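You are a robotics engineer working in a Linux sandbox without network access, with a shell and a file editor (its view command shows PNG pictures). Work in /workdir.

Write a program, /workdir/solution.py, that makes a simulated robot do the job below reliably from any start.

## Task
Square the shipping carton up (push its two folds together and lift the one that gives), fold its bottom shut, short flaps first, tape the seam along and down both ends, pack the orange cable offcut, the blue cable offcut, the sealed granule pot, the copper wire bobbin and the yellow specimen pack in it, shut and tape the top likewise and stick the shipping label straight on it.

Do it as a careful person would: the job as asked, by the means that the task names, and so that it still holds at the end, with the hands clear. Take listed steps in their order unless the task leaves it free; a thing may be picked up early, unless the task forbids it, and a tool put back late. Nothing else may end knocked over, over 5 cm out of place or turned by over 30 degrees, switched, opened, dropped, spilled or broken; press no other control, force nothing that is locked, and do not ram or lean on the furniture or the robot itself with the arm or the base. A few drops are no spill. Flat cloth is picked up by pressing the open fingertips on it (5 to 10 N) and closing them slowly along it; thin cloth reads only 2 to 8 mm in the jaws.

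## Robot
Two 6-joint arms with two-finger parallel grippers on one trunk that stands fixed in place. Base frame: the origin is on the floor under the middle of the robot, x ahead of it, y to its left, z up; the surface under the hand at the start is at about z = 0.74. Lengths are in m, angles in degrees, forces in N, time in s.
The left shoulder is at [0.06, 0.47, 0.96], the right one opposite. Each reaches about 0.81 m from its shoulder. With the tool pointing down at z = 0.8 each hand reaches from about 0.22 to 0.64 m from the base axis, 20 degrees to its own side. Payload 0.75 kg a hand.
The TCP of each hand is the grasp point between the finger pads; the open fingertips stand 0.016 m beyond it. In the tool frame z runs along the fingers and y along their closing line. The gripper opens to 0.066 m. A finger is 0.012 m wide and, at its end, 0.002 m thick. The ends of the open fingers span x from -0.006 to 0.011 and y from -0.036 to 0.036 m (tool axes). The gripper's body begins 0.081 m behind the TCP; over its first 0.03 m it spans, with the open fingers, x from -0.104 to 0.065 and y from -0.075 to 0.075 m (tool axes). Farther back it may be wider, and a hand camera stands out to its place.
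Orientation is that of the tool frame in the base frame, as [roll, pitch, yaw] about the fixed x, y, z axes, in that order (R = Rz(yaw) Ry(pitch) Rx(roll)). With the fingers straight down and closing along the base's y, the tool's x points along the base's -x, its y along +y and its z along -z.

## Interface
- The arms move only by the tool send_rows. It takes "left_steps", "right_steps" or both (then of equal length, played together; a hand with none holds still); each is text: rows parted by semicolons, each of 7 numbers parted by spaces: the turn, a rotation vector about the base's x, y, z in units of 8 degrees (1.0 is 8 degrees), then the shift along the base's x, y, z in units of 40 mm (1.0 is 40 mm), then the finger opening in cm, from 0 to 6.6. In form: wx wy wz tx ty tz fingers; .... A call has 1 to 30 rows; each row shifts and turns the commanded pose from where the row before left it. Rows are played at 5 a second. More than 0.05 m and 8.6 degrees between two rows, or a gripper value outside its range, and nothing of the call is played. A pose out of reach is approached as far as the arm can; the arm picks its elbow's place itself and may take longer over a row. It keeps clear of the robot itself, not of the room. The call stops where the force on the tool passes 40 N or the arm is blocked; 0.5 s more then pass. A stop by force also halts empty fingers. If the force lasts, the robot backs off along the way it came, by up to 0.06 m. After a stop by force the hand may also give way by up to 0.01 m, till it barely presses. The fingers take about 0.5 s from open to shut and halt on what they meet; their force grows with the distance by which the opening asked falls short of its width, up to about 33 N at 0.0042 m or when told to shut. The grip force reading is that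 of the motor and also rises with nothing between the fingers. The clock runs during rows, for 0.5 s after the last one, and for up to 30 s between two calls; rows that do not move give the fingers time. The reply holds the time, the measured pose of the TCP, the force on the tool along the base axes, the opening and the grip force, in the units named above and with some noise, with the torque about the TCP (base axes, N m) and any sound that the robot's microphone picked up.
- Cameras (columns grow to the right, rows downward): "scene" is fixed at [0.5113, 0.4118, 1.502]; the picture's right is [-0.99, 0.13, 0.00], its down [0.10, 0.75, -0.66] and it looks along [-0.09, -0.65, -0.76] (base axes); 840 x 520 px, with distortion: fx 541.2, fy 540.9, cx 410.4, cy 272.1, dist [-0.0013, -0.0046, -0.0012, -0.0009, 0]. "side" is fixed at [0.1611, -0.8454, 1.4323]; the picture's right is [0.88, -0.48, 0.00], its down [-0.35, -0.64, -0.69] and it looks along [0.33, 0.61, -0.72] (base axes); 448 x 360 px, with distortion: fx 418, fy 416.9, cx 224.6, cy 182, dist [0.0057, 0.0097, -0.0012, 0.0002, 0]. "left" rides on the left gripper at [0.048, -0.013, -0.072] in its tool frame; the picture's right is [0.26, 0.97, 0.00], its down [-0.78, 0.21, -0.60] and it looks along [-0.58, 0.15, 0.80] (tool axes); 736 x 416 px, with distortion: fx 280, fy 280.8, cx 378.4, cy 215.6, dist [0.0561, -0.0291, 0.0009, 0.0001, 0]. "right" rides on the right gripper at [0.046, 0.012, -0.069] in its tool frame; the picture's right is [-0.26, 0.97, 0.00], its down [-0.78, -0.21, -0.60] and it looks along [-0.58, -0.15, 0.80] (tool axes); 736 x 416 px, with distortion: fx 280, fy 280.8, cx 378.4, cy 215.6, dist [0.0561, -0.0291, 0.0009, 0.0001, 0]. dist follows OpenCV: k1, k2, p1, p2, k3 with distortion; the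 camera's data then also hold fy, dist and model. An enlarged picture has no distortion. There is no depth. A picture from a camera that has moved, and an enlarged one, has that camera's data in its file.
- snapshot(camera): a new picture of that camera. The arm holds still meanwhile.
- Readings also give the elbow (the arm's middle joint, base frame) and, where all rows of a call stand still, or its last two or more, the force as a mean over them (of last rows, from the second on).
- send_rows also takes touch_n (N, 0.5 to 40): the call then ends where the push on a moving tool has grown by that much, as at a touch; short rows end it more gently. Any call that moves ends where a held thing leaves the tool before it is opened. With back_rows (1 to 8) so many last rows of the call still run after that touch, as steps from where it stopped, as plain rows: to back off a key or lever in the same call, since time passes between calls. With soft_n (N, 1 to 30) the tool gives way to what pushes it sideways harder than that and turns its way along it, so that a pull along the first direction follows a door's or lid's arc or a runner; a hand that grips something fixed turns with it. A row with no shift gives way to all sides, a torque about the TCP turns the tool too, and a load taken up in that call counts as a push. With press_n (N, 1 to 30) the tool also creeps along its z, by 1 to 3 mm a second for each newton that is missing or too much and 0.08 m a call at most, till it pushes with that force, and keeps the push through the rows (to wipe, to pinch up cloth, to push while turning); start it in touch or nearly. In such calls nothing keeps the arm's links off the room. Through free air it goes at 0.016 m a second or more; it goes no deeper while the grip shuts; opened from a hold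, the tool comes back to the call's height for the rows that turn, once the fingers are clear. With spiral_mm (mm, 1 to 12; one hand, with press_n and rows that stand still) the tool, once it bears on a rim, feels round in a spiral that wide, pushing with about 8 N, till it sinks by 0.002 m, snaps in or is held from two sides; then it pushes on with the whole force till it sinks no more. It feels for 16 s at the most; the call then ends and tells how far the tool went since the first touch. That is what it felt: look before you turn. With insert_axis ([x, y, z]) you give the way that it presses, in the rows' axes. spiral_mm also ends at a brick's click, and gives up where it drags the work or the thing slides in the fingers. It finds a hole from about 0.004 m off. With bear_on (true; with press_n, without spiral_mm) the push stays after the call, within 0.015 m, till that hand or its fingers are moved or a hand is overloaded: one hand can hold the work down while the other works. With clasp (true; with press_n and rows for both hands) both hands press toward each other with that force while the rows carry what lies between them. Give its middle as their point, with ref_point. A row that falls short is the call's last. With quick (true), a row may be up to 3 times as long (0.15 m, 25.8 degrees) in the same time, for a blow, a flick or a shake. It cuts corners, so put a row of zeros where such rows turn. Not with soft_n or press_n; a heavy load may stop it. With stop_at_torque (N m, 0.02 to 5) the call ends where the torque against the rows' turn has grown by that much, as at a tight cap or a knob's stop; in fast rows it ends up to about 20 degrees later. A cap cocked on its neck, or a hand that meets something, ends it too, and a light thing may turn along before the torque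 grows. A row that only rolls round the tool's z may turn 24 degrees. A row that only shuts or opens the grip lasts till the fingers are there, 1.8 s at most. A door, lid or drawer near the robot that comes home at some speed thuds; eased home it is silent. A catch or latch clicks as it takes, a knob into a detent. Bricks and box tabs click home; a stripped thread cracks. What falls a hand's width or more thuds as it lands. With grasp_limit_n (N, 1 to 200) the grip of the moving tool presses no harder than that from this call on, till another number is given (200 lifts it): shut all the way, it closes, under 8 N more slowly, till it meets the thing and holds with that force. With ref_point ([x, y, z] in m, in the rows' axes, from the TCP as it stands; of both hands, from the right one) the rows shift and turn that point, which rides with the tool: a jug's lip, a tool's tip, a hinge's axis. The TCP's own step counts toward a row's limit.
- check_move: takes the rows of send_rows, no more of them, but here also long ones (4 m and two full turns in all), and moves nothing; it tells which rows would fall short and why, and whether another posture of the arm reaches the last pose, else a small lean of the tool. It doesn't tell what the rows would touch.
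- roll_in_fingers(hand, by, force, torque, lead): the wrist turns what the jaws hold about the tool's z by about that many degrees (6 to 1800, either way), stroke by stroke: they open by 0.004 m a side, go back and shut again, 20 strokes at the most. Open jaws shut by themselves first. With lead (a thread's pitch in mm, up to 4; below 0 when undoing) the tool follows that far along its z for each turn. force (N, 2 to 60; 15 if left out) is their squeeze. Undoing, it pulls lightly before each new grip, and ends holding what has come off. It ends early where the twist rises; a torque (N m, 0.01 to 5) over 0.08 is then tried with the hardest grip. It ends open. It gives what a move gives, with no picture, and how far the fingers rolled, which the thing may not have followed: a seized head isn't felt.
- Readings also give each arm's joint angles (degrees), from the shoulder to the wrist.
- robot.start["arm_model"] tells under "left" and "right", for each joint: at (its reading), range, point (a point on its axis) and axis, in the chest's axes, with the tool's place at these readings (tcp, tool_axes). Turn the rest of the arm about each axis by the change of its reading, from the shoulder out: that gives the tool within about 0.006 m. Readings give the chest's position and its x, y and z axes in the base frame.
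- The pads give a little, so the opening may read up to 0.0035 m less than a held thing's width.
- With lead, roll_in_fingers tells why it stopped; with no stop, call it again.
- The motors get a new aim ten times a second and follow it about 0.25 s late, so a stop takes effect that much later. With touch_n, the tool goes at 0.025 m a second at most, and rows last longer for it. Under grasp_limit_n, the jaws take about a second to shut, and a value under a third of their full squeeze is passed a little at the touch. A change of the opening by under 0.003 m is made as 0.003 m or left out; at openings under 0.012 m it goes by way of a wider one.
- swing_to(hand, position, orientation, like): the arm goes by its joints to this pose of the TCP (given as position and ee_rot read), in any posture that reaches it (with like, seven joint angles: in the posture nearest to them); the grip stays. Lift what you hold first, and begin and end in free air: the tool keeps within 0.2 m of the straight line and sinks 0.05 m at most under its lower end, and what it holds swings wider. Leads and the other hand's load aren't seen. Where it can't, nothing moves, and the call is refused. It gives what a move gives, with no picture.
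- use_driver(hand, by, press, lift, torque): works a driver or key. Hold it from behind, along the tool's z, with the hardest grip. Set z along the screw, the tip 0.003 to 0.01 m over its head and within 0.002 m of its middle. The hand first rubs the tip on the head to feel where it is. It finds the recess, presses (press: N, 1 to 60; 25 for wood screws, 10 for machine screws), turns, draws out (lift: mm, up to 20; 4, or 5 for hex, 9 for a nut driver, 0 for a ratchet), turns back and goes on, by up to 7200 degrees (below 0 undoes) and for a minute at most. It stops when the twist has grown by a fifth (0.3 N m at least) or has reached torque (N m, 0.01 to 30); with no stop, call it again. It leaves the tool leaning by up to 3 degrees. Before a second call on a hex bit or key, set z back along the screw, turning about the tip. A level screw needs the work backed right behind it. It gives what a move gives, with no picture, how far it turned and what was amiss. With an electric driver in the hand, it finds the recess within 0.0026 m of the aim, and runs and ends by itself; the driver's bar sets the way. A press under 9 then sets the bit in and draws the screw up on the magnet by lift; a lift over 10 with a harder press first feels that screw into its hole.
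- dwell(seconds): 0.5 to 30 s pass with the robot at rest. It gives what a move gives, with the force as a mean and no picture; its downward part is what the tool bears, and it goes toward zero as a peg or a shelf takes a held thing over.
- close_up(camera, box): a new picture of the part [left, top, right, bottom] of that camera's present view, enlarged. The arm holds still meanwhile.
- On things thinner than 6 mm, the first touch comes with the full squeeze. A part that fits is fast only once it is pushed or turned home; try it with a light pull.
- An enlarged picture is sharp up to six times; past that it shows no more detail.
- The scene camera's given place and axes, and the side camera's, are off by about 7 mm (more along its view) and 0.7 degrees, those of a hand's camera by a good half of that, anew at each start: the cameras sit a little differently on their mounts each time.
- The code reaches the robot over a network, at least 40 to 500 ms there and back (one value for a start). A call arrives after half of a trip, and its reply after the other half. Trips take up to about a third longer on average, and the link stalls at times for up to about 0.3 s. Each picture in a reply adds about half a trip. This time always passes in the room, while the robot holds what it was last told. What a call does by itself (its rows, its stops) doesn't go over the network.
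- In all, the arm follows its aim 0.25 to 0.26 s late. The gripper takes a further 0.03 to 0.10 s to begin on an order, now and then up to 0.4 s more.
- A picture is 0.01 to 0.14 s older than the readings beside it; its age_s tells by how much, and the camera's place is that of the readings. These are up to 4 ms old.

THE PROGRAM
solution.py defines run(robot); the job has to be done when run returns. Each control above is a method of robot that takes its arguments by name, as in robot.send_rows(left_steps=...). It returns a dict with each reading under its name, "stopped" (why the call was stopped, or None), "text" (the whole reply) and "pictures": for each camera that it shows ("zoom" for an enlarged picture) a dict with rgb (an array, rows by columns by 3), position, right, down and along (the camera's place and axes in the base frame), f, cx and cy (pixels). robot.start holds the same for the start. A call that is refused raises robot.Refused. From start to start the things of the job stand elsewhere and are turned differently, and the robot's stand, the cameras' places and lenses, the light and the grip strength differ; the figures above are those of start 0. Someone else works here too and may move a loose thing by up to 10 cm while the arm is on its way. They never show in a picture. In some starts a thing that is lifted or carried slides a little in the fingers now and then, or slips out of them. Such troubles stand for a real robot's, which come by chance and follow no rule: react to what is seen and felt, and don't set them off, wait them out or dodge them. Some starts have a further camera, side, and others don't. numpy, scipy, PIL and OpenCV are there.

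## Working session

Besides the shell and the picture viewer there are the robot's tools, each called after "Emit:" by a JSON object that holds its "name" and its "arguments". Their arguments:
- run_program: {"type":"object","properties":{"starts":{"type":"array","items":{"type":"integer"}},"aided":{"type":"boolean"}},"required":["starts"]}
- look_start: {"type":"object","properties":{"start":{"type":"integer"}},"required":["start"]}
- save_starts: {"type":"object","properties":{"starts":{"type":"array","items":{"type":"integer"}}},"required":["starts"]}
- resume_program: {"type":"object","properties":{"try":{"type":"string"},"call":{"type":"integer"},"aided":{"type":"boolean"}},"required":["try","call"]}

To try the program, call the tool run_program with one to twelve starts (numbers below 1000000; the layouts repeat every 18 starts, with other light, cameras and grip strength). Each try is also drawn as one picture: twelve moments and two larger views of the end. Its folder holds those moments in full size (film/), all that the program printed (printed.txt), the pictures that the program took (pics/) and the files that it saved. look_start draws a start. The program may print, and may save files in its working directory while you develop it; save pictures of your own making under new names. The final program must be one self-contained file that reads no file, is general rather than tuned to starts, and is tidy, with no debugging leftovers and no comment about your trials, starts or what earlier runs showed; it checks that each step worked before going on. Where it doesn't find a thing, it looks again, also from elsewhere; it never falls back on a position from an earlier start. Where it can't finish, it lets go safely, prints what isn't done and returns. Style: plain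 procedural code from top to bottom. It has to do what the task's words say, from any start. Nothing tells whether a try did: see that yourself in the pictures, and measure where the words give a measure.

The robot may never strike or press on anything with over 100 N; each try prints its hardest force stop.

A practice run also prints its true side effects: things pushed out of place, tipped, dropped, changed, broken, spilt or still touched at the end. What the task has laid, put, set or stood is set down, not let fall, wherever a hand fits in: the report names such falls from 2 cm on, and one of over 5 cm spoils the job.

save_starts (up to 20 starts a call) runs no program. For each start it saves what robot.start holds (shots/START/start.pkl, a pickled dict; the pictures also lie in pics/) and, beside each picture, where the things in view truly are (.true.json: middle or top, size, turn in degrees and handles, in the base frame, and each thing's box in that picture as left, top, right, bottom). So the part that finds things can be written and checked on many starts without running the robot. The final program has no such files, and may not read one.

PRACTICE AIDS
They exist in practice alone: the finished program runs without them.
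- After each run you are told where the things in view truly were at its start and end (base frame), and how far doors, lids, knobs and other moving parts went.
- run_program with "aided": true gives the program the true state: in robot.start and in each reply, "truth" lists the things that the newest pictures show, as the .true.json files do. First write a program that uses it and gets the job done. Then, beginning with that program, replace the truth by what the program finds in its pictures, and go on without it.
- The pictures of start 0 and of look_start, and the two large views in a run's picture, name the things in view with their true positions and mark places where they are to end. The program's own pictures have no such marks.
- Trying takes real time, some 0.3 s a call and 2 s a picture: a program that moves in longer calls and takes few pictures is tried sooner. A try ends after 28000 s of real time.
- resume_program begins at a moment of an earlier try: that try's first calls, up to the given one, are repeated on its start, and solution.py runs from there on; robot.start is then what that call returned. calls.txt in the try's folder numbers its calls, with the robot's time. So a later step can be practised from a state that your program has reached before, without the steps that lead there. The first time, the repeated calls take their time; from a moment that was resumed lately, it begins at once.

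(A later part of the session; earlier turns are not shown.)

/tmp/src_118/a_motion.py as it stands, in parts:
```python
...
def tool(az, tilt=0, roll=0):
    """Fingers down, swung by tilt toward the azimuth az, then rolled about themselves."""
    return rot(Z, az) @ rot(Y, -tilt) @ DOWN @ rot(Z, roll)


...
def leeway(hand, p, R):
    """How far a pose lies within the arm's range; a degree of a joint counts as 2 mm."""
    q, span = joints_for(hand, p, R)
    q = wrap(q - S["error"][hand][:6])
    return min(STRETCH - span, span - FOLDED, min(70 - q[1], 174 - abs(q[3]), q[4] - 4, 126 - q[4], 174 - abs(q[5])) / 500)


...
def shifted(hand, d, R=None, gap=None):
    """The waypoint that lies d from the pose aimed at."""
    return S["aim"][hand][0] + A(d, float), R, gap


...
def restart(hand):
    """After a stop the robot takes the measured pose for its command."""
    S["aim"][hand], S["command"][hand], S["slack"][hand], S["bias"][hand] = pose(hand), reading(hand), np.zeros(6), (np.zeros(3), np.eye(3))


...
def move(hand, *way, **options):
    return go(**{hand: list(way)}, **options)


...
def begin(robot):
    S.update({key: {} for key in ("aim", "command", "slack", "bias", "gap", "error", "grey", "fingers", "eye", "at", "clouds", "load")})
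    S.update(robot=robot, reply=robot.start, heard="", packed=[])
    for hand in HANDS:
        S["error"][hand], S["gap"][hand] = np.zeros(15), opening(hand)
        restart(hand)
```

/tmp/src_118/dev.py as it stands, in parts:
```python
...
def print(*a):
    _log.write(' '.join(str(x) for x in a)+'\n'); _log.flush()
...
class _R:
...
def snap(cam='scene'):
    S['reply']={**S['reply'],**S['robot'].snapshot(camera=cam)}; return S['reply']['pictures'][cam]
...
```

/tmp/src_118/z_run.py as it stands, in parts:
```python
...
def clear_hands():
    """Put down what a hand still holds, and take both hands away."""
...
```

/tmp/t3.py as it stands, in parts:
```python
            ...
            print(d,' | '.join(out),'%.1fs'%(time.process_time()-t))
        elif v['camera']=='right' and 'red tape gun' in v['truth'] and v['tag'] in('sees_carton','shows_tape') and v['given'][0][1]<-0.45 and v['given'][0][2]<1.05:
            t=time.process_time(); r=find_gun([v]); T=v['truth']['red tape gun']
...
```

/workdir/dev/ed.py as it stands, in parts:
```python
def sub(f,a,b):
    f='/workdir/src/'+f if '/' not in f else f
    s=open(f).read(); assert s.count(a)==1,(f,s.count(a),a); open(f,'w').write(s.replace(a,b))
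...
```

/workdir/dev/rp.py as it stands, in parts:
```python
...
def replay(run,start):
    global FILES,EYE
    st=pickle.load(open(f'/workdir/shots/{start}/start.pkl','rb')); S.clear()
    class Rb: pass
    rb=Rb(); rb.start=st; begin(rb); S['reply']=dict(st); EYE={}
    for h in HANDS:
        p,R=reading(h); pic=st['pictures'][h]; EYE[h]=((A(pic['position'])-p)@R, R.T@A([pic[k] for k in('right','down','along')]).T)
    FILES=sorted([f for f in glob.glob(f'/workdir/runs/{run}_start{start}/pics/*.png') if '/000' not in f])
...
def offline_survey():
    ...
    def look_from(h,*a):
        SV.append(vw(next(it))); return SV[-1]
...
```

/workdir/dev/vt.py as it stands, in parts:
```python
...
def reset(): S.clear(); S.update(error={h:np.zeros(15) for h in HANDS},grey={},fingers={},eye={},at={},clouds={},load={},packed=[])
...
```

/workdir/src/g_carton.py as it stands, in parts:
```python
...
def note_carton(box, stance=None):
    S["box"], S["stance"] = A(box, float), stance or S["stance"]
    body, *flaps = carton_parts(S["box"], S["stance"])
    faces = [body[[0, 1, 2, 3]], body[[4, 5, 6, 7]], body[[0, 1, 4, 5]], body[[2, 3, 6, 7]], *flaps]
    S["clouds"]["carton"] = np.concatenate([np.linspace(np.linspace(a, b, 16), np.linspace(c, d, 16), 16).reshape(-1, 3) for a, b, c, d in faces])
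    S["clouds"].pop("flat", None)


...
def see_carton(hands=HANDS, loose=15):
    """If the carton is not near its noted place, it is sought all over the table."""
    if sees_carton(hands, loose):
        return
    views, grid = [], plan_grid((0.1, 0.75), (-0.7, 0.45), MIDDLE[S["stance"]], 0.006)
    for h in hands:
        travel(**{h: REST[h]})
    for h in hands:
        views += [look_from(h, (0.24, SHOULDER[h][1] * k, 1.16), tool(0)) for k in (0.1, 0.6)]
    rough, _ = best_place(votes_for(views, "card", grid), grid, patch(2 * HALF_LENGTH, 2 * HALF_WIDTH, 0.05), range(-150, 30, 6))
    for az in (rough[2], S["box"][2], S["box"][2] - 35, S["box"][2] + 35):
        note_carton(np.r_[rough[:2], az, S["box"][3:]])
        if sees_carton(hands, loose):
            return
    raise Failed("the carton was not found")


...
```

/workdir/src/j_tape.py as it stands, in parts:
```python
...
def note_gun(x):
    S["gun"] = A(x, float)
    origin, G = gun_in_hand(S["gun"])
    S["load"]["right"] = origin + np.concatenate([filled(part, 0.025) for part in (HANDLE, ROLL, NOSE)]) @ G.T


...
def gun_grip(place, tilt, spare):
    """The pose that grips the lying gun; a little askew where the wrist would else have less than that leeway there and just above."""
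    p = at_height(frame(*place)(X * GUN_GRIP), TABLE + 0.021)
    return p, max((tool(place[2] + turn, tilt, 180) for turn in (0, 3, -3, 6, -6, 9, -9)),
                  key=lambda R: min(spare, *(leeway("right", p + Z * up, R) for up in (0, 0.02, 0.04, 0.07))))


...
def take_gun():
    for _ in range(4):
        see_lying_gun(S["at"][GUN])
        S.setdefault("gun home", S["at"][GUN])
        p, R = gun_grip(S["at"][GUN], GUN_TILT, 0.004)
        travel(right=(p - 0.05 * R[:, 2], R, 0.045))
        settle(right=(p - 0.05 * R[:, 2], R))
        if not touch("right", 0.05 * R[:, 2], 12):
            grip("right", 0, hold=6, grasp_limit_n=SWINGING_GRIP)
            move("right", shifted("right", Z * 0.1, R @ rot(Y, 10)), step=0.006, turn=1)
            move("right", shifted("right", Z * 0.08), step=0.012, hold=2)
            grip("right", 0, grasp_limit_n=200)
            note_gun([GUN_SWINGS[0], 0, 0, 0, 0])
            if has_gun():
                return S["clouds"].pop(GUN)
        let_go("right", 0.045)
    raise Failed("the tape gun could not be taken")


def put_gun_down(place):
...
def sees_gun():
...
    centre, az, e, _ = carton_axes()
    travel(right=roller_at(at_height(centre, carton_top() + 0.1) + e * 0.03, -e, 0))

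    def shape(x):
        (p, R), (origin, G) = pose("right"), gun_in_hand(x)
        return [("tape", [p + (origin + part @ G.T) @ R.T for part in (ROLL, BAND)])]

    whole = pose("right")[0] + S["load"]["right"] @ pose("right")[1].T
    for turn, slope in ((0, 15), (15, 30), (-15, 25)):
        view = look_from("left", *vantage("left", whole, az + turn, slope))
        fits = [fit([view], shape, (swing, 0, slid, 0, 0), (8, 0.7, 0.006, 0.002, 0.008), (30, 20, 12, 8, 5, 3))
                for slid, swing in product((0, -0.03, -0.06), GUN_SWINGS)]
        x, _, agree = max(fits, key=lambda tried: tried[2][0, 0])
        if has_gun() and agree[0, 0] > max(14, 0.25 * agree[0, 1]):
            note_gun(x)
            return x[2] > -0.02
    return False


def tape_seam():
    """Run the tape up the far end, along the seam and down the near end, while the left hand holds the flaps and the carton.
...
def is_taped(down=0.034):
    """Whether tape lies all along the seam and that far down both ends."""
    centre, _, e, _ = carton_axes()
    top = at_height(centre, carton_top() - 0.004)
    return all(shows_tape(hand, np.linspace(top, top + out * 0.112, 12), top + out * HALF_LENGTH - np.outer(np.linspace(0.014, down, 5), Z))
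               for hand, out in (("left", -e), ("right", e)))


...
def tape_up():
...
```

```bash
cd /workdir && python - <<'E'
exec(open('dev/ed.py').read())
sub('g_carton.py','look_from(h, (0.24, SHOULDER[h][1] * k, 1.16), tool(0)) for k in (0.1, 0.6)','look_from(h, (0.26, SHOULDER[h][1] * k, 1.13), tool(0)) for k in (0.25, 0.7)')
E
sed -i "s/v\['camera'\]=='right' and 'red tape gun' in v\['truth'\] and v\['tag'\] in('sees_carton','shows_tape') and v\['given'\]\[0\]\[1\]<-0.45 and v\['given'\]\[0\]\[2\]<1.05/v['camera']=='right' and 'red tape gun' in v['truth'] and v['tag']!='survey' and np.linalg.norm(on_level(v,[378,120],0.77)[:2]-v['truth']['red tape gun']['centre'][:2])<0.12/" /tmp/t3.py
(python3 /tmp/t3.py 117_start135 117_start140 117_start142 > /tmp/o1.txt 2>&1 & python3 /tmp/t3.py 107_start103 107_start105 107_start111 117_start175 > /tmp/o2.txt 2>&1; wait); cat /tmp/o1.txt /tmp/o2.txt
python3 - <<'E'
exec(open('/workdir/dev/vt.py').read()); reset()
for h in HANDS:
    for k in (0.25,0.7): print(h,k,leeway(h,A([0.26,SHOULDER[h][1]*k,1.13]),tool(0)))
for az in range(-180,180,20):
    print(az,[round(min(leeway('right',*[(p+Z*u,R) for p,R in [gun_grip(A([x,y,az]),25,0.004)]][0]) for u in (0,0.05)),3) for x,y in ((0.35,-0.5),(0.3,-0.7),(0.45,-0.35),(0.3,-0.1))])
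E
```

```text
     gun [  3. -19.] 0 0.3s
117_start135  47   -2  -4 35/58 |  48  -30  -5 27/65 |  46  -59  -1 21/64 0.2s
117_start135  46   -3  -5 37/73 |  47  -30  -6 29/69 |  48  -59  -5 17/58 0.3s
     gun [ 15. -12.] 0 0.3s
117_start140  50    0  -1 35/58 |  50  -29  -1 22/60 |  50  -59  -1 20/63 0.3s
     gun [ 15. -12.] 0 0.3s
117_start140  49   -1  -1 46/75 |  50  -29  -2 31/75 |  48  -59   1 21/65 0.3s
     gun [13. -9.] 0 0.3s
117_start142  47    0  -5 27/61 |  47  -30  -5 25/61 |  48  -59  -4 18/63 0.3s
     gun [13. -8.] 1 0.3s
117_start142  47   -2  -4 48/79 |  47  -28  -5 30/79 |  45  -59   0 16/65 0.3s
     gun [  3. -19.] 0 0.3s
     gun [  7. -18.] 0 0.3s
     gun [ -1. -18.] 0 0.3s
     gun [  4. -19.] 0 0.3s
     gun [  6. -18.] 0 0.3s
     gun [  5. -18.] 0 0.3s
117_start175  47   -1  -2 38/57 |  48  -30  -3 26/64 |  46  -59   0 18/60 0.2s
     gun [  5. -19.] 1 0.3s
117_start175  47   -2  -3 49/69 |  48  -29  -4 31/77 |  49  -59  -6 19/57 0.3s
left 0.25 0.03798293507806716
left 0.7 0.045945967120873094
right 0.25 0.03798293507806716
right 0.7 0.045945967120873094
-180 [np.float64(0.09), np.float64(0.083), np.float64(0.064), np.float64(0.058)]
-160 [np.float64(0.09), np.float64(0.085), np.float64(0.063), np.float64(0.056)]
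-140 [np.float64(0.089), np.float64(0.076), np.float64(0.064), np.float64(0.055)]
-120 [np.float64(0.08), np.float64(0.061), np.float64(0.065), np.float64(0.054)]
-100 [np.float64(0.067), np.float64(0.044), np.float64(0.068), np.float64(0.055)]
-80 [np.float64(0.053), np.float64(0.026), np.float64(0.07), np.float64(0.057)]
-60 [np.float64(0.038), np.float64(0.007), np.float64(0.073), np.float64(0.059)]
-40 [np.float64(0.022), np.float64(0.005), np.float64(0.056), np.float64(0.062)]
-20 [np.float64(0.007), np.float64(0.014), np.float64(0.037), np.float64(0.065)]
0 [np.float64(0.006), np.float64(0.033), np.float64(0.019), np.float64(0.063)]
20 [np.float64(0.016), np.float64(0.05), np.float64(0.013), np.float64(0.043)]
40 [np.float64(0.032), np.float64(0.067), np.float64(0.024), np.float64(0.027)]
60 [np.float64(0.047), np.float64(0.081), np.float64(0.043), np.float64(0.015)]
80 [np.float64(0.062), np.float64(0.084), np.float64(0.062), np.float64(0.031)]
100 [np.float64(0.075), np.float64(0.082), np.float64(0.072), np.float64(0.049)]
120 [np.float64(0.086), np.float64(0.081), np.float64(0.069), np.float64(0.067)]
140 [np.float64(0.091), np.float64(0.081), np.float64(0.067), np.float64(0.064)]
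160 [np.float64(0.09), np.float64(0.082), np.float64(0.065), np.float64(0.061)]
```

```bash
cd /workdir && python - <<'E'
exec(open('dev/ed.py').read())
sub('j_tape.py','''x, _, agree = max(fits, key=lambda tried: tried[2][0, 0])''','''x, _, agree = max(fits, key=lambda tried: tried[2][0, 0] * (1 + 5 * tried[0][2]))''')
E
cat > /tmp/t5.py <<'E'
exec(open('/workdir/dev/rp.py').read())
replay(118,230); offline_survey()
for n in ITEMS: S['clouds'].pop(n)
S['packed']=list(ITEMS); S['gun home']=S['at'][GUN]
S['clouds'].pop(GUN); S['stance']='upright'
note_carton([0.376,-0.163,-49.164,0.075,86.5,87.4,55,54.8],'upright')
note_gun([44.88,0.047,0.002,0,0.002])
pickle.dump({k:v for k,v in S.items() if k not in('robot','reply','aim','command','slack','bias','gap')},open('/workdir/dev/st230.pkl','wb'))
E
python3 /tmp/t5.py; cat > dev/s7.py <<'E'
def run(robot):
    begin(_R(robot)); S.update(pickle.load(open('/workdir/dev/st230.pkl','rb')))
    for h in HANDS: restart(h)
    S['gap']['right']=0
    try:
        move('left',shifted('left',Z*0.07))
        tape_seam(); snap('scene'); put_gun_down(S['gun home']); print('gun',S['at'][GUN],S['gun home']); see_carton(loose=20); print(is_taped())
        tape_up(); print('gun',S['at'][GUN])
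        note_carton(S['box']+[0.03,0.2,-35,0,0,0,0,0]); see_carton(loose=20)
    except Exception: print('CRASH',traceback.format_exc()[-700:])
    clear_hands()
E
./b.sh dev/s7.py
```

```text
(no output)
```

Emit:
{"name": "resume_program", "arguments": {"try": "118_start230", "call": 524, "aided": true}}

```text
start 230: the program ran to its end; ended at 1438 s after 61 calls; force stops 0; side effects: none; picture: runs/121_start230/film.png
truly, at the start (base frame, m): shipping carton middle [0.44, -0.215, 0.742], turned -90.0 degrees; orange cable offcut middle [0.375, -0.04, 0.754], turned 0.0 degrees; shipping carton inside top [0.395, -0.215, 0.828], turned -90.0 degrees; blue cable offcut middle [0.375, 0.02, 0.752], turned 0.0 degrees; sealed granule pot middle [0.378, 0.122, 0.76], turned 159.0 degrees; copper wire bobbin middle [0.504, 0.208, 0.758], turned 161.0 degrees; yellow specimen pack middle [0.51, 0.115, 0.754], turned -90.0 degrees; shipping label middle [0.56, 0.0, 0.815], turned -90.0 degrees; shipping carton left bottom flap middle [0.35, -0.18, 0.749], turned to 0.0 degrees (shut 90.0, open 0.0); shipping carton front bottom flap middle [0.346, -0.215, 0.742], turned to 0.0 degrees (shut 90.0, open 0.0); shipping carton left wall middle [0.44, -0.18, 0.749], turned to 2.0 degrees (shut 90.0, open 0.0); shipping carton left top flap middle [0.53, -0.18, 0.749], turned to 0.0 degrees (shut 90.0, open 0.0); shipping carton back bottom flap middle [0.346, -0.385, 0.752], turned to 0.0 degrees (shut 90.0, open 0.0); shipping carton front top flap middle [0.534, -0.215, 0.742], turned to 0.0 degrees (shut 90.0, open 0.0); shipping carton back wall middle [0.44, -0.385, 0.752], turned to 178.0 degrees (shut 90.0, open 0.0); shipping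 carton right bottom flap middle [0.35, -0.42, 0.745], turned to -0.0 degrees (shut 90.0, open 0.0)
truly, at the end (base frame, m): shipping carton middle [0.486, -0.036, 0.792], turned -46.0 degrees; shipping carton inside top [0.424, -0.097, 0.748], turned -46.0 degrees; blue cable offcut middle [0.369, -0.12, 0.76], turned -44.0 degrees; copper wire bobbin middle [0.428, -0.102, 0.801], turned 57.0 degrees; shipping label middle [0.56, 0.0, 0.815], turned -90.0 degrees; red tape gun middle [0.463, -0.637, 0.769], turned 12.0 degrees; shipping carton left top flap middle [0.369, -0.041, 0.842], turned to 87.1 degrees (shut 90.0, open 0.0); shipping carton left wall middle [0.339, -0.01, 0.793], turned to 89.4 degrees (shut 90.0, open 0.0)
truly, parts that move: shipping carton left bottom flap turns from 90 (shut) to 0 (open) degrees: 0 at the start, 0 to 0 on the way, 0 at the end; shipping carton front bottom flap turns from 90 (shut) to 0 (open) degrees: 0 at the start, 0 to 90 on the way, 89.8 at the end; shipping carton left wall turns from 90 (shut) to 0 (open) degrees: 2 at the start, 2 to 89.4 on the way, 89.4 at the end; shipping carton left top flap turns from 90 (shut) to 0 (open) degrees: 0 at the start, 0 to 90 on the way, 87.1 at the end; shipping carton back bottom flap turns from 90 (shut) to 0 (open) degrees: 0 at the start, 0 to 0 on the way, 0 at the end; shipping carton front top flap turns from 90 (shut) to 0 (open) degrees: 0 at the start, 0 to 90.3 on the way, 41.9 at the end; shipping carton back wall turns from 90 (shut) to 0 (open) degrees: 178 at the start, 90.6 to 178 on the way, 90.6 at the end; shipping carton right bottom flap turns from 90 (shut) to 0 (open) degrees: -0 at the start, -0 to 89.8 on the way, 89.7 at the end
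```

```bash
cd /workdir && cat runs/121_start230/log.txt | cut -c1-200; cut -c1-170 runs/121_start230/trace.txt
```

```text
gun [ 0.3796 -0.6694 12.2511] [ 0.3747 -0.6598 10.4821]
  BOX 53 upright 426 -98 -45 0 82 81 58 56 247/283
   T  C(486 -36 792) yaw-46 W=89 rb=90 bt=53 ft=42 lt=87 rt=90
  NO TAPE 55 left
False
  STOP 56 ['travel:777', 'carry:1214'] right: row 23 (row 23: joint 2 at its end; short by 0.01 m and 0.0 degrees)
  STOP 57 ['travel:777', 'carry:1214'] right: row 1 (row 1: joint 2 at its end; short by 0.032 m and 0.0 degrees)
  STOP 59 ['travel:777', 'carry:1214'] right: row 27 (row 27: joint 2 at its end; short by 0.006 m and 2.0 degrees)
CRASH Traceback (most recent call last):
  File "solution.py", line 2112, in run
    tape_up(); print('gun',S['at'][GUN])
    ~~~~~~~^^
  File "solution.py", line 1731, in tape_up
    slide_to(work_place(), 0.04)
    ~~~~~~~~^^^^^^^^^^^^^^^^^^^^
  File "solution.py", line 1447, in slide_to
    carry([(at_height(at, MIDDLE[S["stance"]]), at[2], STEEP_TILT, 0) for at in (S["box"], place)], LIGHT)
    ~~~~~^^^^^^^^^^^^^^^^^^^^^^^^^^^^^^^^^^^^^^^^^^^^^^^^^^^^^^^^^^^^^^^^^^^^^^^^^^^^^^^^^^^^^^^^^^^^^^^^^
  File "solution.py", line 1215, in carry
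    raise Failed("the hands could not get to the carton's ends")
<run_path>.Failed: the hands could not get to the carton's ends

1 t1280  l(373 -164 874) e(-4 10 -45) F(0 1 -2) g66.0
2 t1281 travel:777<tape_seam:1681 r(597 -396 856) e(0 -3 -5) F(12 -2 2) g24.5
3 t1283 settle:263<tape_seam:1684 r(596 -394 858) e(-1 -1 -3) F(4 0 0) g24.5
4 t1284 settle:263<tape_seam:1684 r(596 -390 859) e(-1 3 -2) F(-5 3 -2) g24.5
5 t1285 settle:263<tape_seam:1684 r(597 -394 860) e(0 -1 -1) F(7 -2 -2) g24.5
6 t1286 travel:777<hold_down:1662<tape_seam:1685 l(371 -154 879) e(-5 8 -45) F(-1 0 -2) g66.0
7 t1289 hold_down:1663<tape_seam:1685 l(382 -170 850) e(6 -7 40) F(1 -5 19) g66.0
8 t1291 roll:1656<tape_wall:1675<tape_seam:1686 r(589 -384 861) e(2 -3 0) F(12 -4 -1) g23.8
9 t1293 roll:1656<tape_wall:1675<tape_seam:1686 r(581 -375 861) e(2 -4 0) F(11 -4 0) g23.8
10 t1295 roll:1656<tape_wall:1675<tape_seam:1686 r(578 -371 862) e(2 -3 1) F(11 -3 0) g23.5
11 t1296 roll:1656<tape_wall:1675<tape_seam:1686 r(575 -367 862) e(2 -3 1) F(12 -3 0) g23.5
12 t1298 roll:1656<tape_wall:1675<tape_seam:1686 r(572 -364 862) e(3 -4 1) F(11 -4 1) g23.5
13 t1301 roll:1656<tape_wall:1675<tape_seam:1686 r(577 -387 856) e(-2 1 -5) F(-10 5 7) g23.8
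14 t1303 roll:1656<tape_wall:1675<tape_seam:1686 r(573 -382 861) e(2 -3 0) F(11 -3 0) g23.8
15 t1304 roll:1656<tape_wall:1675<tape_seam:1686 r(570 -378 861) e(2 -3 0) F(11 -4 0) g23.8
16 t1305 roll:1656<tape_wall:1675<tape_seam:1686 r(567 -375 861) e(3 -4 0) F(11 -4 -1) g23.5
17 t1307 roll:1656<tape_wall:1675<tape_seam:1686 r(564 -371 861) e(3 -3 0) F(11 -4 1) g23.5
18 t1310 roll:1656<tape_wall:1675<tape_seam:1686 r(593 -373 853) e(-2 1 -8) F(-12 2 5) g23.8
19 t1312 roll:1656<tape_wall:1675<tape_seam:1686 r(589 -367 858) e(2 -2 -4) F(13 -3 -2) g23.8
20 t1314 roll:1656<tape_wall:1675<tape_seam:1686 r(586 -363 858) e(2 -3 -3) F(12 -3 -1) g23.5
21 t1315 roll:1656<tape_wall:1675<tape_seam:1686 r(583 -360 859) e(2 -3 -2) F(12 -3 -2) g23.5
22 t1317 roll:1656<tape_wall:1675<tape_seam:1686 r(580 -356 859) e(3 -3 -2) F(12 -3 -1) g23.5
23 t1323 roll:1656<tape_wall:1678<tape_seam:1686 r(574 -351 907) e(0 -2 -14) F(2 0 -8) g21.8
24 t1328 roll:1656<back_off:1669<tape_seam:1687 r(591 -461 1006) e(5 -5 -15) F(1 -1 -8) g21.8
25 t1330 let_up:1666<tape_seam:1688 l(493 -60 903) e(-4 -2 -6) F(7 -11 -2) g66.0
28 t1339 travel:777<put_gun_down:1611 r(434 -648 843) e(0 1 -5) F(6 -3 -3) g21.8
29 t1344 put_gun_down:1613 r(437 -653 757) e(3 -4 8) F(-9 4 15) g21.8
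30 t1345 grip:243<let_go:945<put_gun_down:1615 r(435 -653 751) e(1 -4 2) F(-4 2 3) g44.5
31 t1347 let_go:946<put_gun_down:1615 r(409 -655 812) e(0 0 0) F(4 -3 -4) g44.5
32 t1354 travel:777<look_from:810<see_lying_gun:1582 r(418 -644 941) e(2 -3 -1) F(-9 3 -1) g65.6
34 t1356 travel:777<look_from:810<see_lying_gun:1582 r(493 -631 941) e(-3 0 -1) F(-12 3 -2) g65.6
37 t1366 travel:777<take_gun:1591<put_gun_down:1609 r(490 -638 793) e(0 3 2) F(1 -2 2) g44.5
38 t1367 settle:263<take_gun:1592<put_gun_down:1609 r(491 -642 790) e(0 -1 -1) F(9 -4 -3) g44.5
39 t1368 touch:253<take_gun:1593<put_gun_down:1609 r(495 -640 786) e(1 1 1) F(-6 3 3) g44.5
40 t1371 touch:253<take_gun:1593<put_gun_down:1609 r(510 -637 746) e(-2 0 1) F(-5 3 4) g44.5
41 t1375 grip:243<take_gun:1594<put_gun_down:1609 r(513 -636 746) e(1 1 0) F(-4 2 6) g22.1
42 t1379 take_gun:1595<put_gun_down:1609 r(510 -635 838) e(-4 2 -8) F(8 -3 -9) g21.8
43 t1382 take_gun:1596<put_gun_down:1609 r(514 -638 918) e(0 -2 -9) F(0 0 -9) g21.8
44 t1384 grip:243<take_gun:1597<put_gun_down:1609 r(513 -639 919) e(-1 -3 -8) F(0 -1 -10) g21.8
45 t1385 travel:777<put_gun_down:1611 r(433 -646 845) e(-2 3 -3) F(2 -2 -2) g21.8
46 t1390 put_gun_down:1613 r(436 -652 756) e(2 -3 6) F(-5 3 3) g21.8
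47 t1392 grip:243<let_go:945<put_gun_down:1615 r(438 -653 756) e(3 -4 6) F(-4 3 4) g44.9
48 t1393 let_go:946<put_gun_down:1615 r(411 -654 817) e(3 -1 5) F(5 -3 -4) g44.9
49 t1400 travel:777<look_from:810<see_lying_gun:1582 r(421 -645 947) e(5 -4 5) F(-8 4 -3) g66.0
51 t1403 travel:777<sees_carton:1156<see_carton:1166 l(312 -32 1006) e(0 -2 -1) F(-7 13 -6) g66.0 r(310 -336 1067) e(-1 -2 2) F(6 1 5) g66.0
54 t1407 travel:777<look_from:810<shows_tape:1708 l(331 24 916) e(1 5 3) F(4 -9 -2) g66.0
56 t1413 travel:777<carry:1214<slide_to:1447 l(322 6 800) e(-2 1 4) F(-4 6 4) g42.2 r(494 -218 904) e(0 0 0) F(-15 -2 3) g41.8 STOP right hand out of reach, approached as
57 t1415 travel:777<carry:1214<slide_to:1447 l(322 5 800) e(-2 0 4) F(-2 6 4) g42.2 r(494 -218 900) e(0 0 0) F(-12 -1 4) g41.8 STOP right hand out of reach, approached as
58 t1420 travel:776<carry:1214<slide_to:1447 l(270 295 1074) e(-1 -5 10) F(0 0 -5) g42.2 r(269 -547 1063) e(0 3 -1) F(7 -2 3) g41.8
59 t1427 travel:777<carry:1214<slide_to:1447 l(324 5 796) e(-1 0 1) F(-2 4 4) g42.2 r(496 -237 818) e(0 0 0) F(-14 -1 3) g41.8 STOP right hand out of reach, approached as
60 t1431 travel:777<clear_hands:1965 l(272 295 1073) e(2 -5 9) F(0 -1 -5) g66.0
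61 t1437 travel:777<clear_hands:1965 r(270 -548 1067) e(1 2 3) F(1 0 -4) g66.0
```

View /workdir/runs/121_start230/film.png

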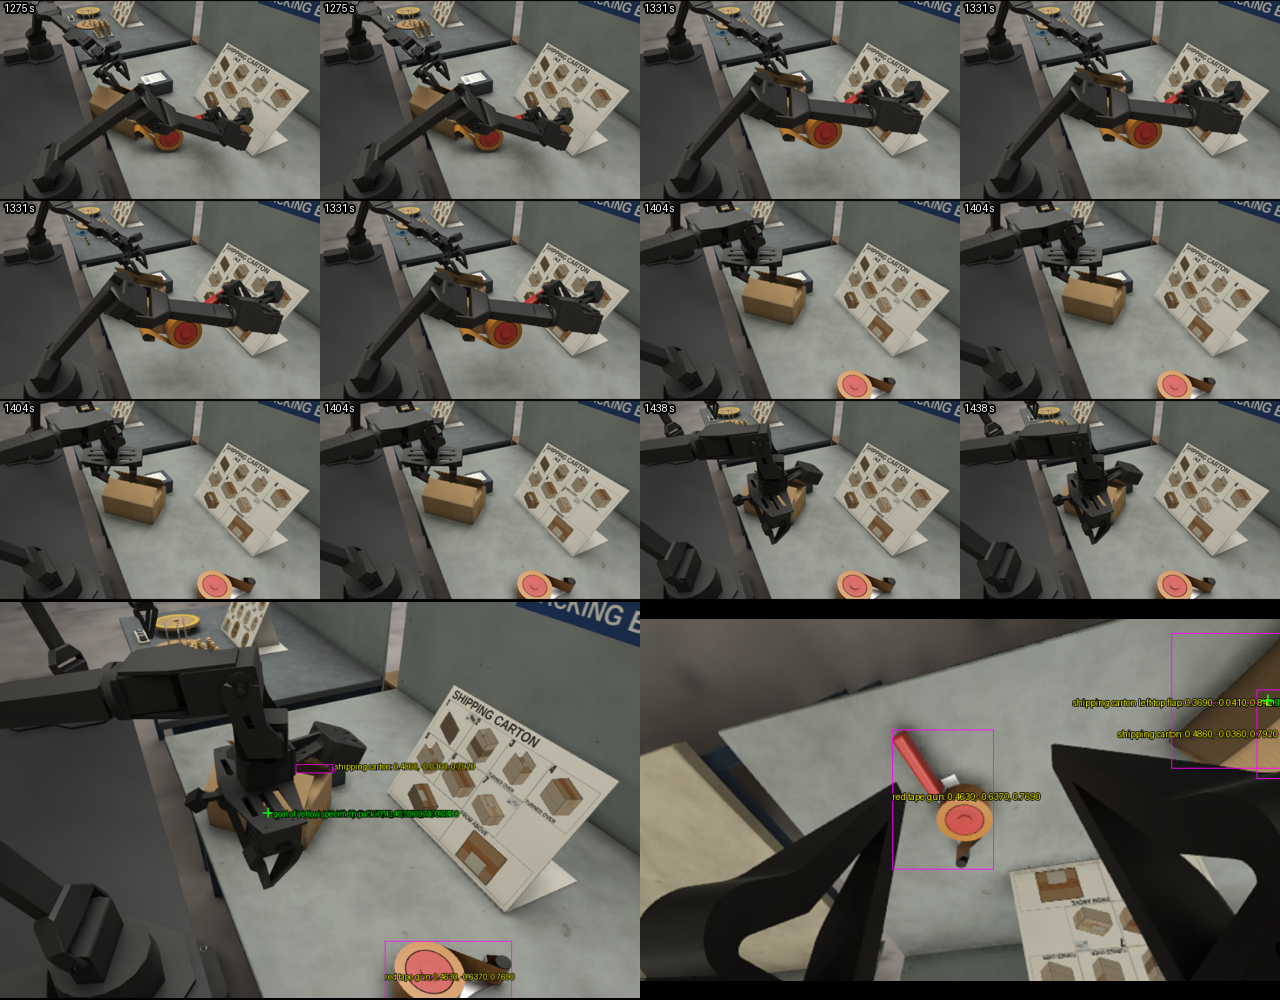

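```bash
cd /workdir; wc -l src/*.py; cat src/j_tape.py
```

```text
   283 src/a_motion.py
   183 src/b_vision.py
   234 src/c_things.py
   111 src/d_room.py
   120 src/dev.py
    80 src/e_survey.py
   208 src/f_items.py
   135 src/g_carton.py
   236 src/h_square.py
    67 src/i_flaps.py
   202 src/j_tape.py
    76 src/k_pack.py
   101 src/l_label.py
    68 src/z_run.py
  2104 total


# ---------------------------------------------------------------- the tape gun

GUN_GRIP, GUN_TILT = 0.052, 25  # where on its handle it is taken, and at what tilt
GUN_SWINGS = (47, 38, 28, 57)  # how far it may swing down in the fingers when it is lifted
SWINGING_GRIP = 15  # a grip so light that it swings as far as it can, which keeps the wrist bent all along the seam
FIRST_LEAN, LAST_LEAN = 61, -67  # of the gun on the two end walls


def gun_in_hand(x):
    """The gun's origin and axes in the tool frame, from how far it has swung and twisted, and slid along its three axes."""
    G = rot(Z, 180) @ rot(Y, x[0]) @ DOWN @ rot(Z, x[1])
    return A([0.002, 0, -0.009]) - G @ (A([GUN_GRIP - 0.004, 0, 0]) + x[2:5]), G


def note_gun(x):
    S["gun"] = A(x, float)
    origin, G = gun_in_hand(S["gun"])
    S["load"]["right"] = origin + np.concatenate([filled(part, 0.025) for part in (HANDLE, ROLL, NOSE)]) @ G.T


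def roller_at(p, forward, lean):
    """The waypoint that puts the gun's roller at p, its nose leaning that far from straight down toward the way it goes."""
    origin, G = gun_in_hand(S["gun"])
    nose, roll = forward * sin(lean) - Z * cos(lean), -forward * cos(lean) - Z * sin(lean)
    R = np.stack([nose, roll, np.cross(nose, roll)], 1) @ G.T
    return p - R @ (origin + G @ ROLLER), R


def gun_grip(place, tilt, spare):
    """The pose that grips the lying gun; a little askew where the wrist would else have less than that leeway there and just above."""
    p = at_height(frame(*place)(X * GUN_GRIP), TABLE + 0.021)
    return p, max((tool(place[2] + turn, tilt, 180) for turn in (0, 3, -3, 6, -6, 9, -9)),
                  key=lambda R: min(spare, *(leeway("right", p + Z * up, R) for up in (0, 0.02, 0.04, 0.07))))


def has_gun():
    return "right" in S["load"] and 0.015 < opening("right") < 0.027


def see_lying_gun(expected):
    S["load"].pop("right", None)
    note(GUN, expected)
    if not seek(GUN, [look_from("right", *vantage("right", S["clouds"][GUN], np.clip(expected[2], -45, 45), 70))]):
        search(GUN)


def take_gun():
    for _ in range(4):
        see_lying_gun(S["at"][GUN])
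        S.setdefault("gun home", S["at"][GUN])
        p, R = gun_grip(S["at"][GUN], GUN_TILT, 0.004)
        travel(right=(p - 0.05 * R[:, 2], R, 0.045))
        settle(right=(p - 0.05 * R[:, 2], R))
        if not touch("right", 0.05 * R[:, 2], 12):
            grip("right", 0, hold=6, grasp_limit_n=SWINGING_GRIP)
            move("right", shifted("right", Z * 0.1, R @ rot(Y, 10)), step=0.006, turn=1)
            move("right", shifted("right", Z * 0.08), step=0.012, hold=2)
            grip("right", 0, grasp_limit_n=200)
            note_gun([GUN_SWINGS[0], 0, 0, 0, 0])
            if has_gun():
                return S["clouds"].pop(GUN)
        let_go("right", 0.045)
    raise Failed("the tape gun could not be taken")


def put_gun_down(place):
    """Nose first, so that it swings level in the fingers as it comes down. If it has slipped or slid, it is taken anew."""
    for _ in range(4):
        if not has_gun():
            take_gun()
        p, R = gun_grip(place, np.clip(S["gun"][0] - 3, 20, 33), 0.014)
        travel(right=(p + Z * 0.1, R))
        if has_gun():
            if move("right", (p + Z * 0.002,), step=0.006, hold=2):
                move("right", (p + Z * 0.002, R), step=0.003, turn=1)
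            let_go("right", 0.045)
            see_lying_gun(place)
            if np.linalg.norm((S["at"][GUN] - place) * [1, 1, 0.0015]) < 0.035:
                return
    raise Failed("the tape gun could not be put down")


def sees_gun():
    """Hold the gun over the seam and measure, looking along the seam, how it hangs in the fingers. False if it has slid too far."""
    centre, az, e, _ = carton_axes()
    travel(right=roller_at(at_height(centre, carton_top() + 0.1) + e * 0.03, -e, 0))

    def shape(x):
        (p, R), (origin, G) = pose("right"), gun_in_hand(x)
        return [("tape", [p + (origin + part @ G.T) @ R.T for part in (ROLL, BAND)])]

    whole = pose("right")[0] + S["load"]["right"] @ pose("right")[1].T
    for turn, slope in ((0, 15), (15, 30), (-15, 25)):
        view = look_from("left", *vantage("left", whole, az + turn, slope))
        fits = [fit([view], shape, (swing, 0, slid, 0, 0), (8, 0.7, 0.006, 0.002, 0.008), (30, 20, 12, 8, 5, 3))
                for slid, swing in product((0, -0.03, -0.06), GUN_SWINGS)]
        x, _, agree = max(fits, key=lambda tried: tried[2][0, 0] * (1 + 5 * tried[0][2]))
        if has_gun() and agree[0, 0] > max(14, 0.25 * agree[0, 1]):
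            note_gun(x)
            return x[2] > -0.02
    return False


def tape_seam():
    """Run the tape up the far end, along the seam and down the near end, while the left hand holds the flaps and the carton.

    If the gun meets something on its way there, or the tape does not take, both hands back off."""
    centre, az, e, n = carton_axes()
    top, wall = at_height(centre, carton_top()), HALF_LENGTH + ROLLER_RADIUS

    def roller(along, up, lean, press=0, aside=0):
        """A waypoint for the roller; press is in newtons, downward."""
        p = top + e * along + Z * up + n * aside
        return roller_at(p - press * give("right", p) * (1.3 * Z + 0.3 * n), -e, lean)

    def roll(*points, step=0.004, aside=0):
        move("right", *(roller(*point, aside=aside) for point in points), step=step, turn=3, hold=1)

    def holding(p, press):
        return p - Z * (0.002 + press * give("left", p))

    def hold_down(p, R, gap):
        travel(left=tip_at(p + Z * 0.075, R, gap))
        move("left", tip_at(holding(p, 15), R), step=0.006, hold=1)

    def let_up():
        move("left", shifted("left", Z * 0.07), shifted("left", Z * 0.1 + n * 0.16))

    def back_off():
        roll((wall + 0.06, -0.02, FIRST_LEAN), (wall + 0.06, 0.12, FIRST_LEAN), step=0.012, aside=-0.05)

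    def tape_wall(side, lean, ups, asides):
        """Push the roller on an end wall, deeper and farther aside until the tape is heard to unroll, and roll it through these heights."""
        S["heard"] = ""
        for aside, depth in product(asides, (-0.004, 0.008, 0.013, 0.018, 0.023)):
            roll((side * (wall - depth), ups[0], lean), step=0.003, aside=aside)
            if "rip" in S["heard"]:
                break
        roll(*((side * (wall - max(depth, 0.004) - 0.005), up, lean) for up in ups[1:]), step=0.003, aside=aside)
        return "rip" in S["heard"]

    travel(right=roller(wall + 0.02, -0.04, FIRST_LEAN))
    if S["reply"]["stopped"]:
        return back_off()
    settle(right=roller(wall + 0.02, -0.04, FIRST_LEAN))
    hold_down(top, tool(az, 48), OPEN)
    if not tape_wall(1, FIRST_LEAN, (-0.04, -0.046, 0.02), (0, -0.011, 0.011)):
        back_off()
        return let_up()
    move("left", tip_at(holding(top - 0.07 * e, 11), tool(az, 48)), step=0.008)
    roll((wall, 0.04, 50), (0.104, 0.035, 0), step=0.008)
    settle(right=roller(0.104, 0.035, 0))
    roll((0.104, ROLLER_RADIUS, 0, 14))
    roll((0.04, ROLLER_RADIUS, 0, 14))
    let_up()
    roll((-0.04, ROLLER_RADIUS, 0, 14), (-0.118, ROLLER_RADIUS, -5, 14))
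    roll((-0.125, 0.03, -10), (-wall - 0.014, 0.015, LAST_LEAN), step=0.008)
    hold_down(top - 0.035 * e + 0.025 * n, tool(az - 47, 48), 0)
    roll((-wall - 0.014, -0.016, LAST_LEAN))
    tape_wall(-1, LAST_LEAN, (-0.016, -0.052), (0.005, 0.016, -0.006))
    roll((-wall - 0.03, -0.044, -50), (-wall - 0.04, 0.08, -25), step=0.008)
    let_up()
    note_carton(np.r_[S["box"][:4], 90, 90, 90, 90])


def shows_tape(hand, *lines):
    """Look from a hand's end of the carton whether tape, which is of a stronger colour than the card beside it, lies all along these lines."""
    _, az, _, n = carton_axes()
    view, shares = look_from(hand, *vantage(hand, np.concatenate(lines), az + 180 * (hand == "right"), 35)), []
    for line in lines:
        pixels = project(view, line + np.multiply.outer((0, 0.05, -0.05), n)[:, None])
        middle, *beside = sample(np.float32(view["strength"]), pixels)
        shares.append(np.mean((middle > np.median(beside) + 0.15) | ~in_sight(view, pixels)[0]))
    return min(shares) > 0.9


def is_taped(down=0.034):
    """Whether tape lies all along the seam and that far down both ends."""
    centre, _, e, _ = carton_axes()
    top = at_height(centre, carton_top() - 0.004)
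    return all(shows_tape(hand, np.linspace(top, top + out * 0.112, 12), top + out * HALF_LENGTH - np.outer(np.linspace(0.014, down, 5), Z))
               for hand, out in (("left", -e), ("right", e)))


def is_taped_below():
    centre, _, e, _ = carton_axes()
    return any(shows_tape(hand, centre + out * HALF_LENGTH + np.outer(TABLE + np.linspace(0.018, 0.034, 5), Z)) for hand, out in (("left", -e), ("right", e)))


def tape_up():
    for down in (0.048, 0.034, 0.034, 0.034, 0.034):
        slide_to(work_place(), 0.04)
        take_gun()
        if sees_gun():
            tape_seam()
        put_gun_down(S["gun home"])
        see_carton(loose=20)
        if is_taped(down):
            return
    raise Failed("the tape does not lie all along the seam and down both ends")
```

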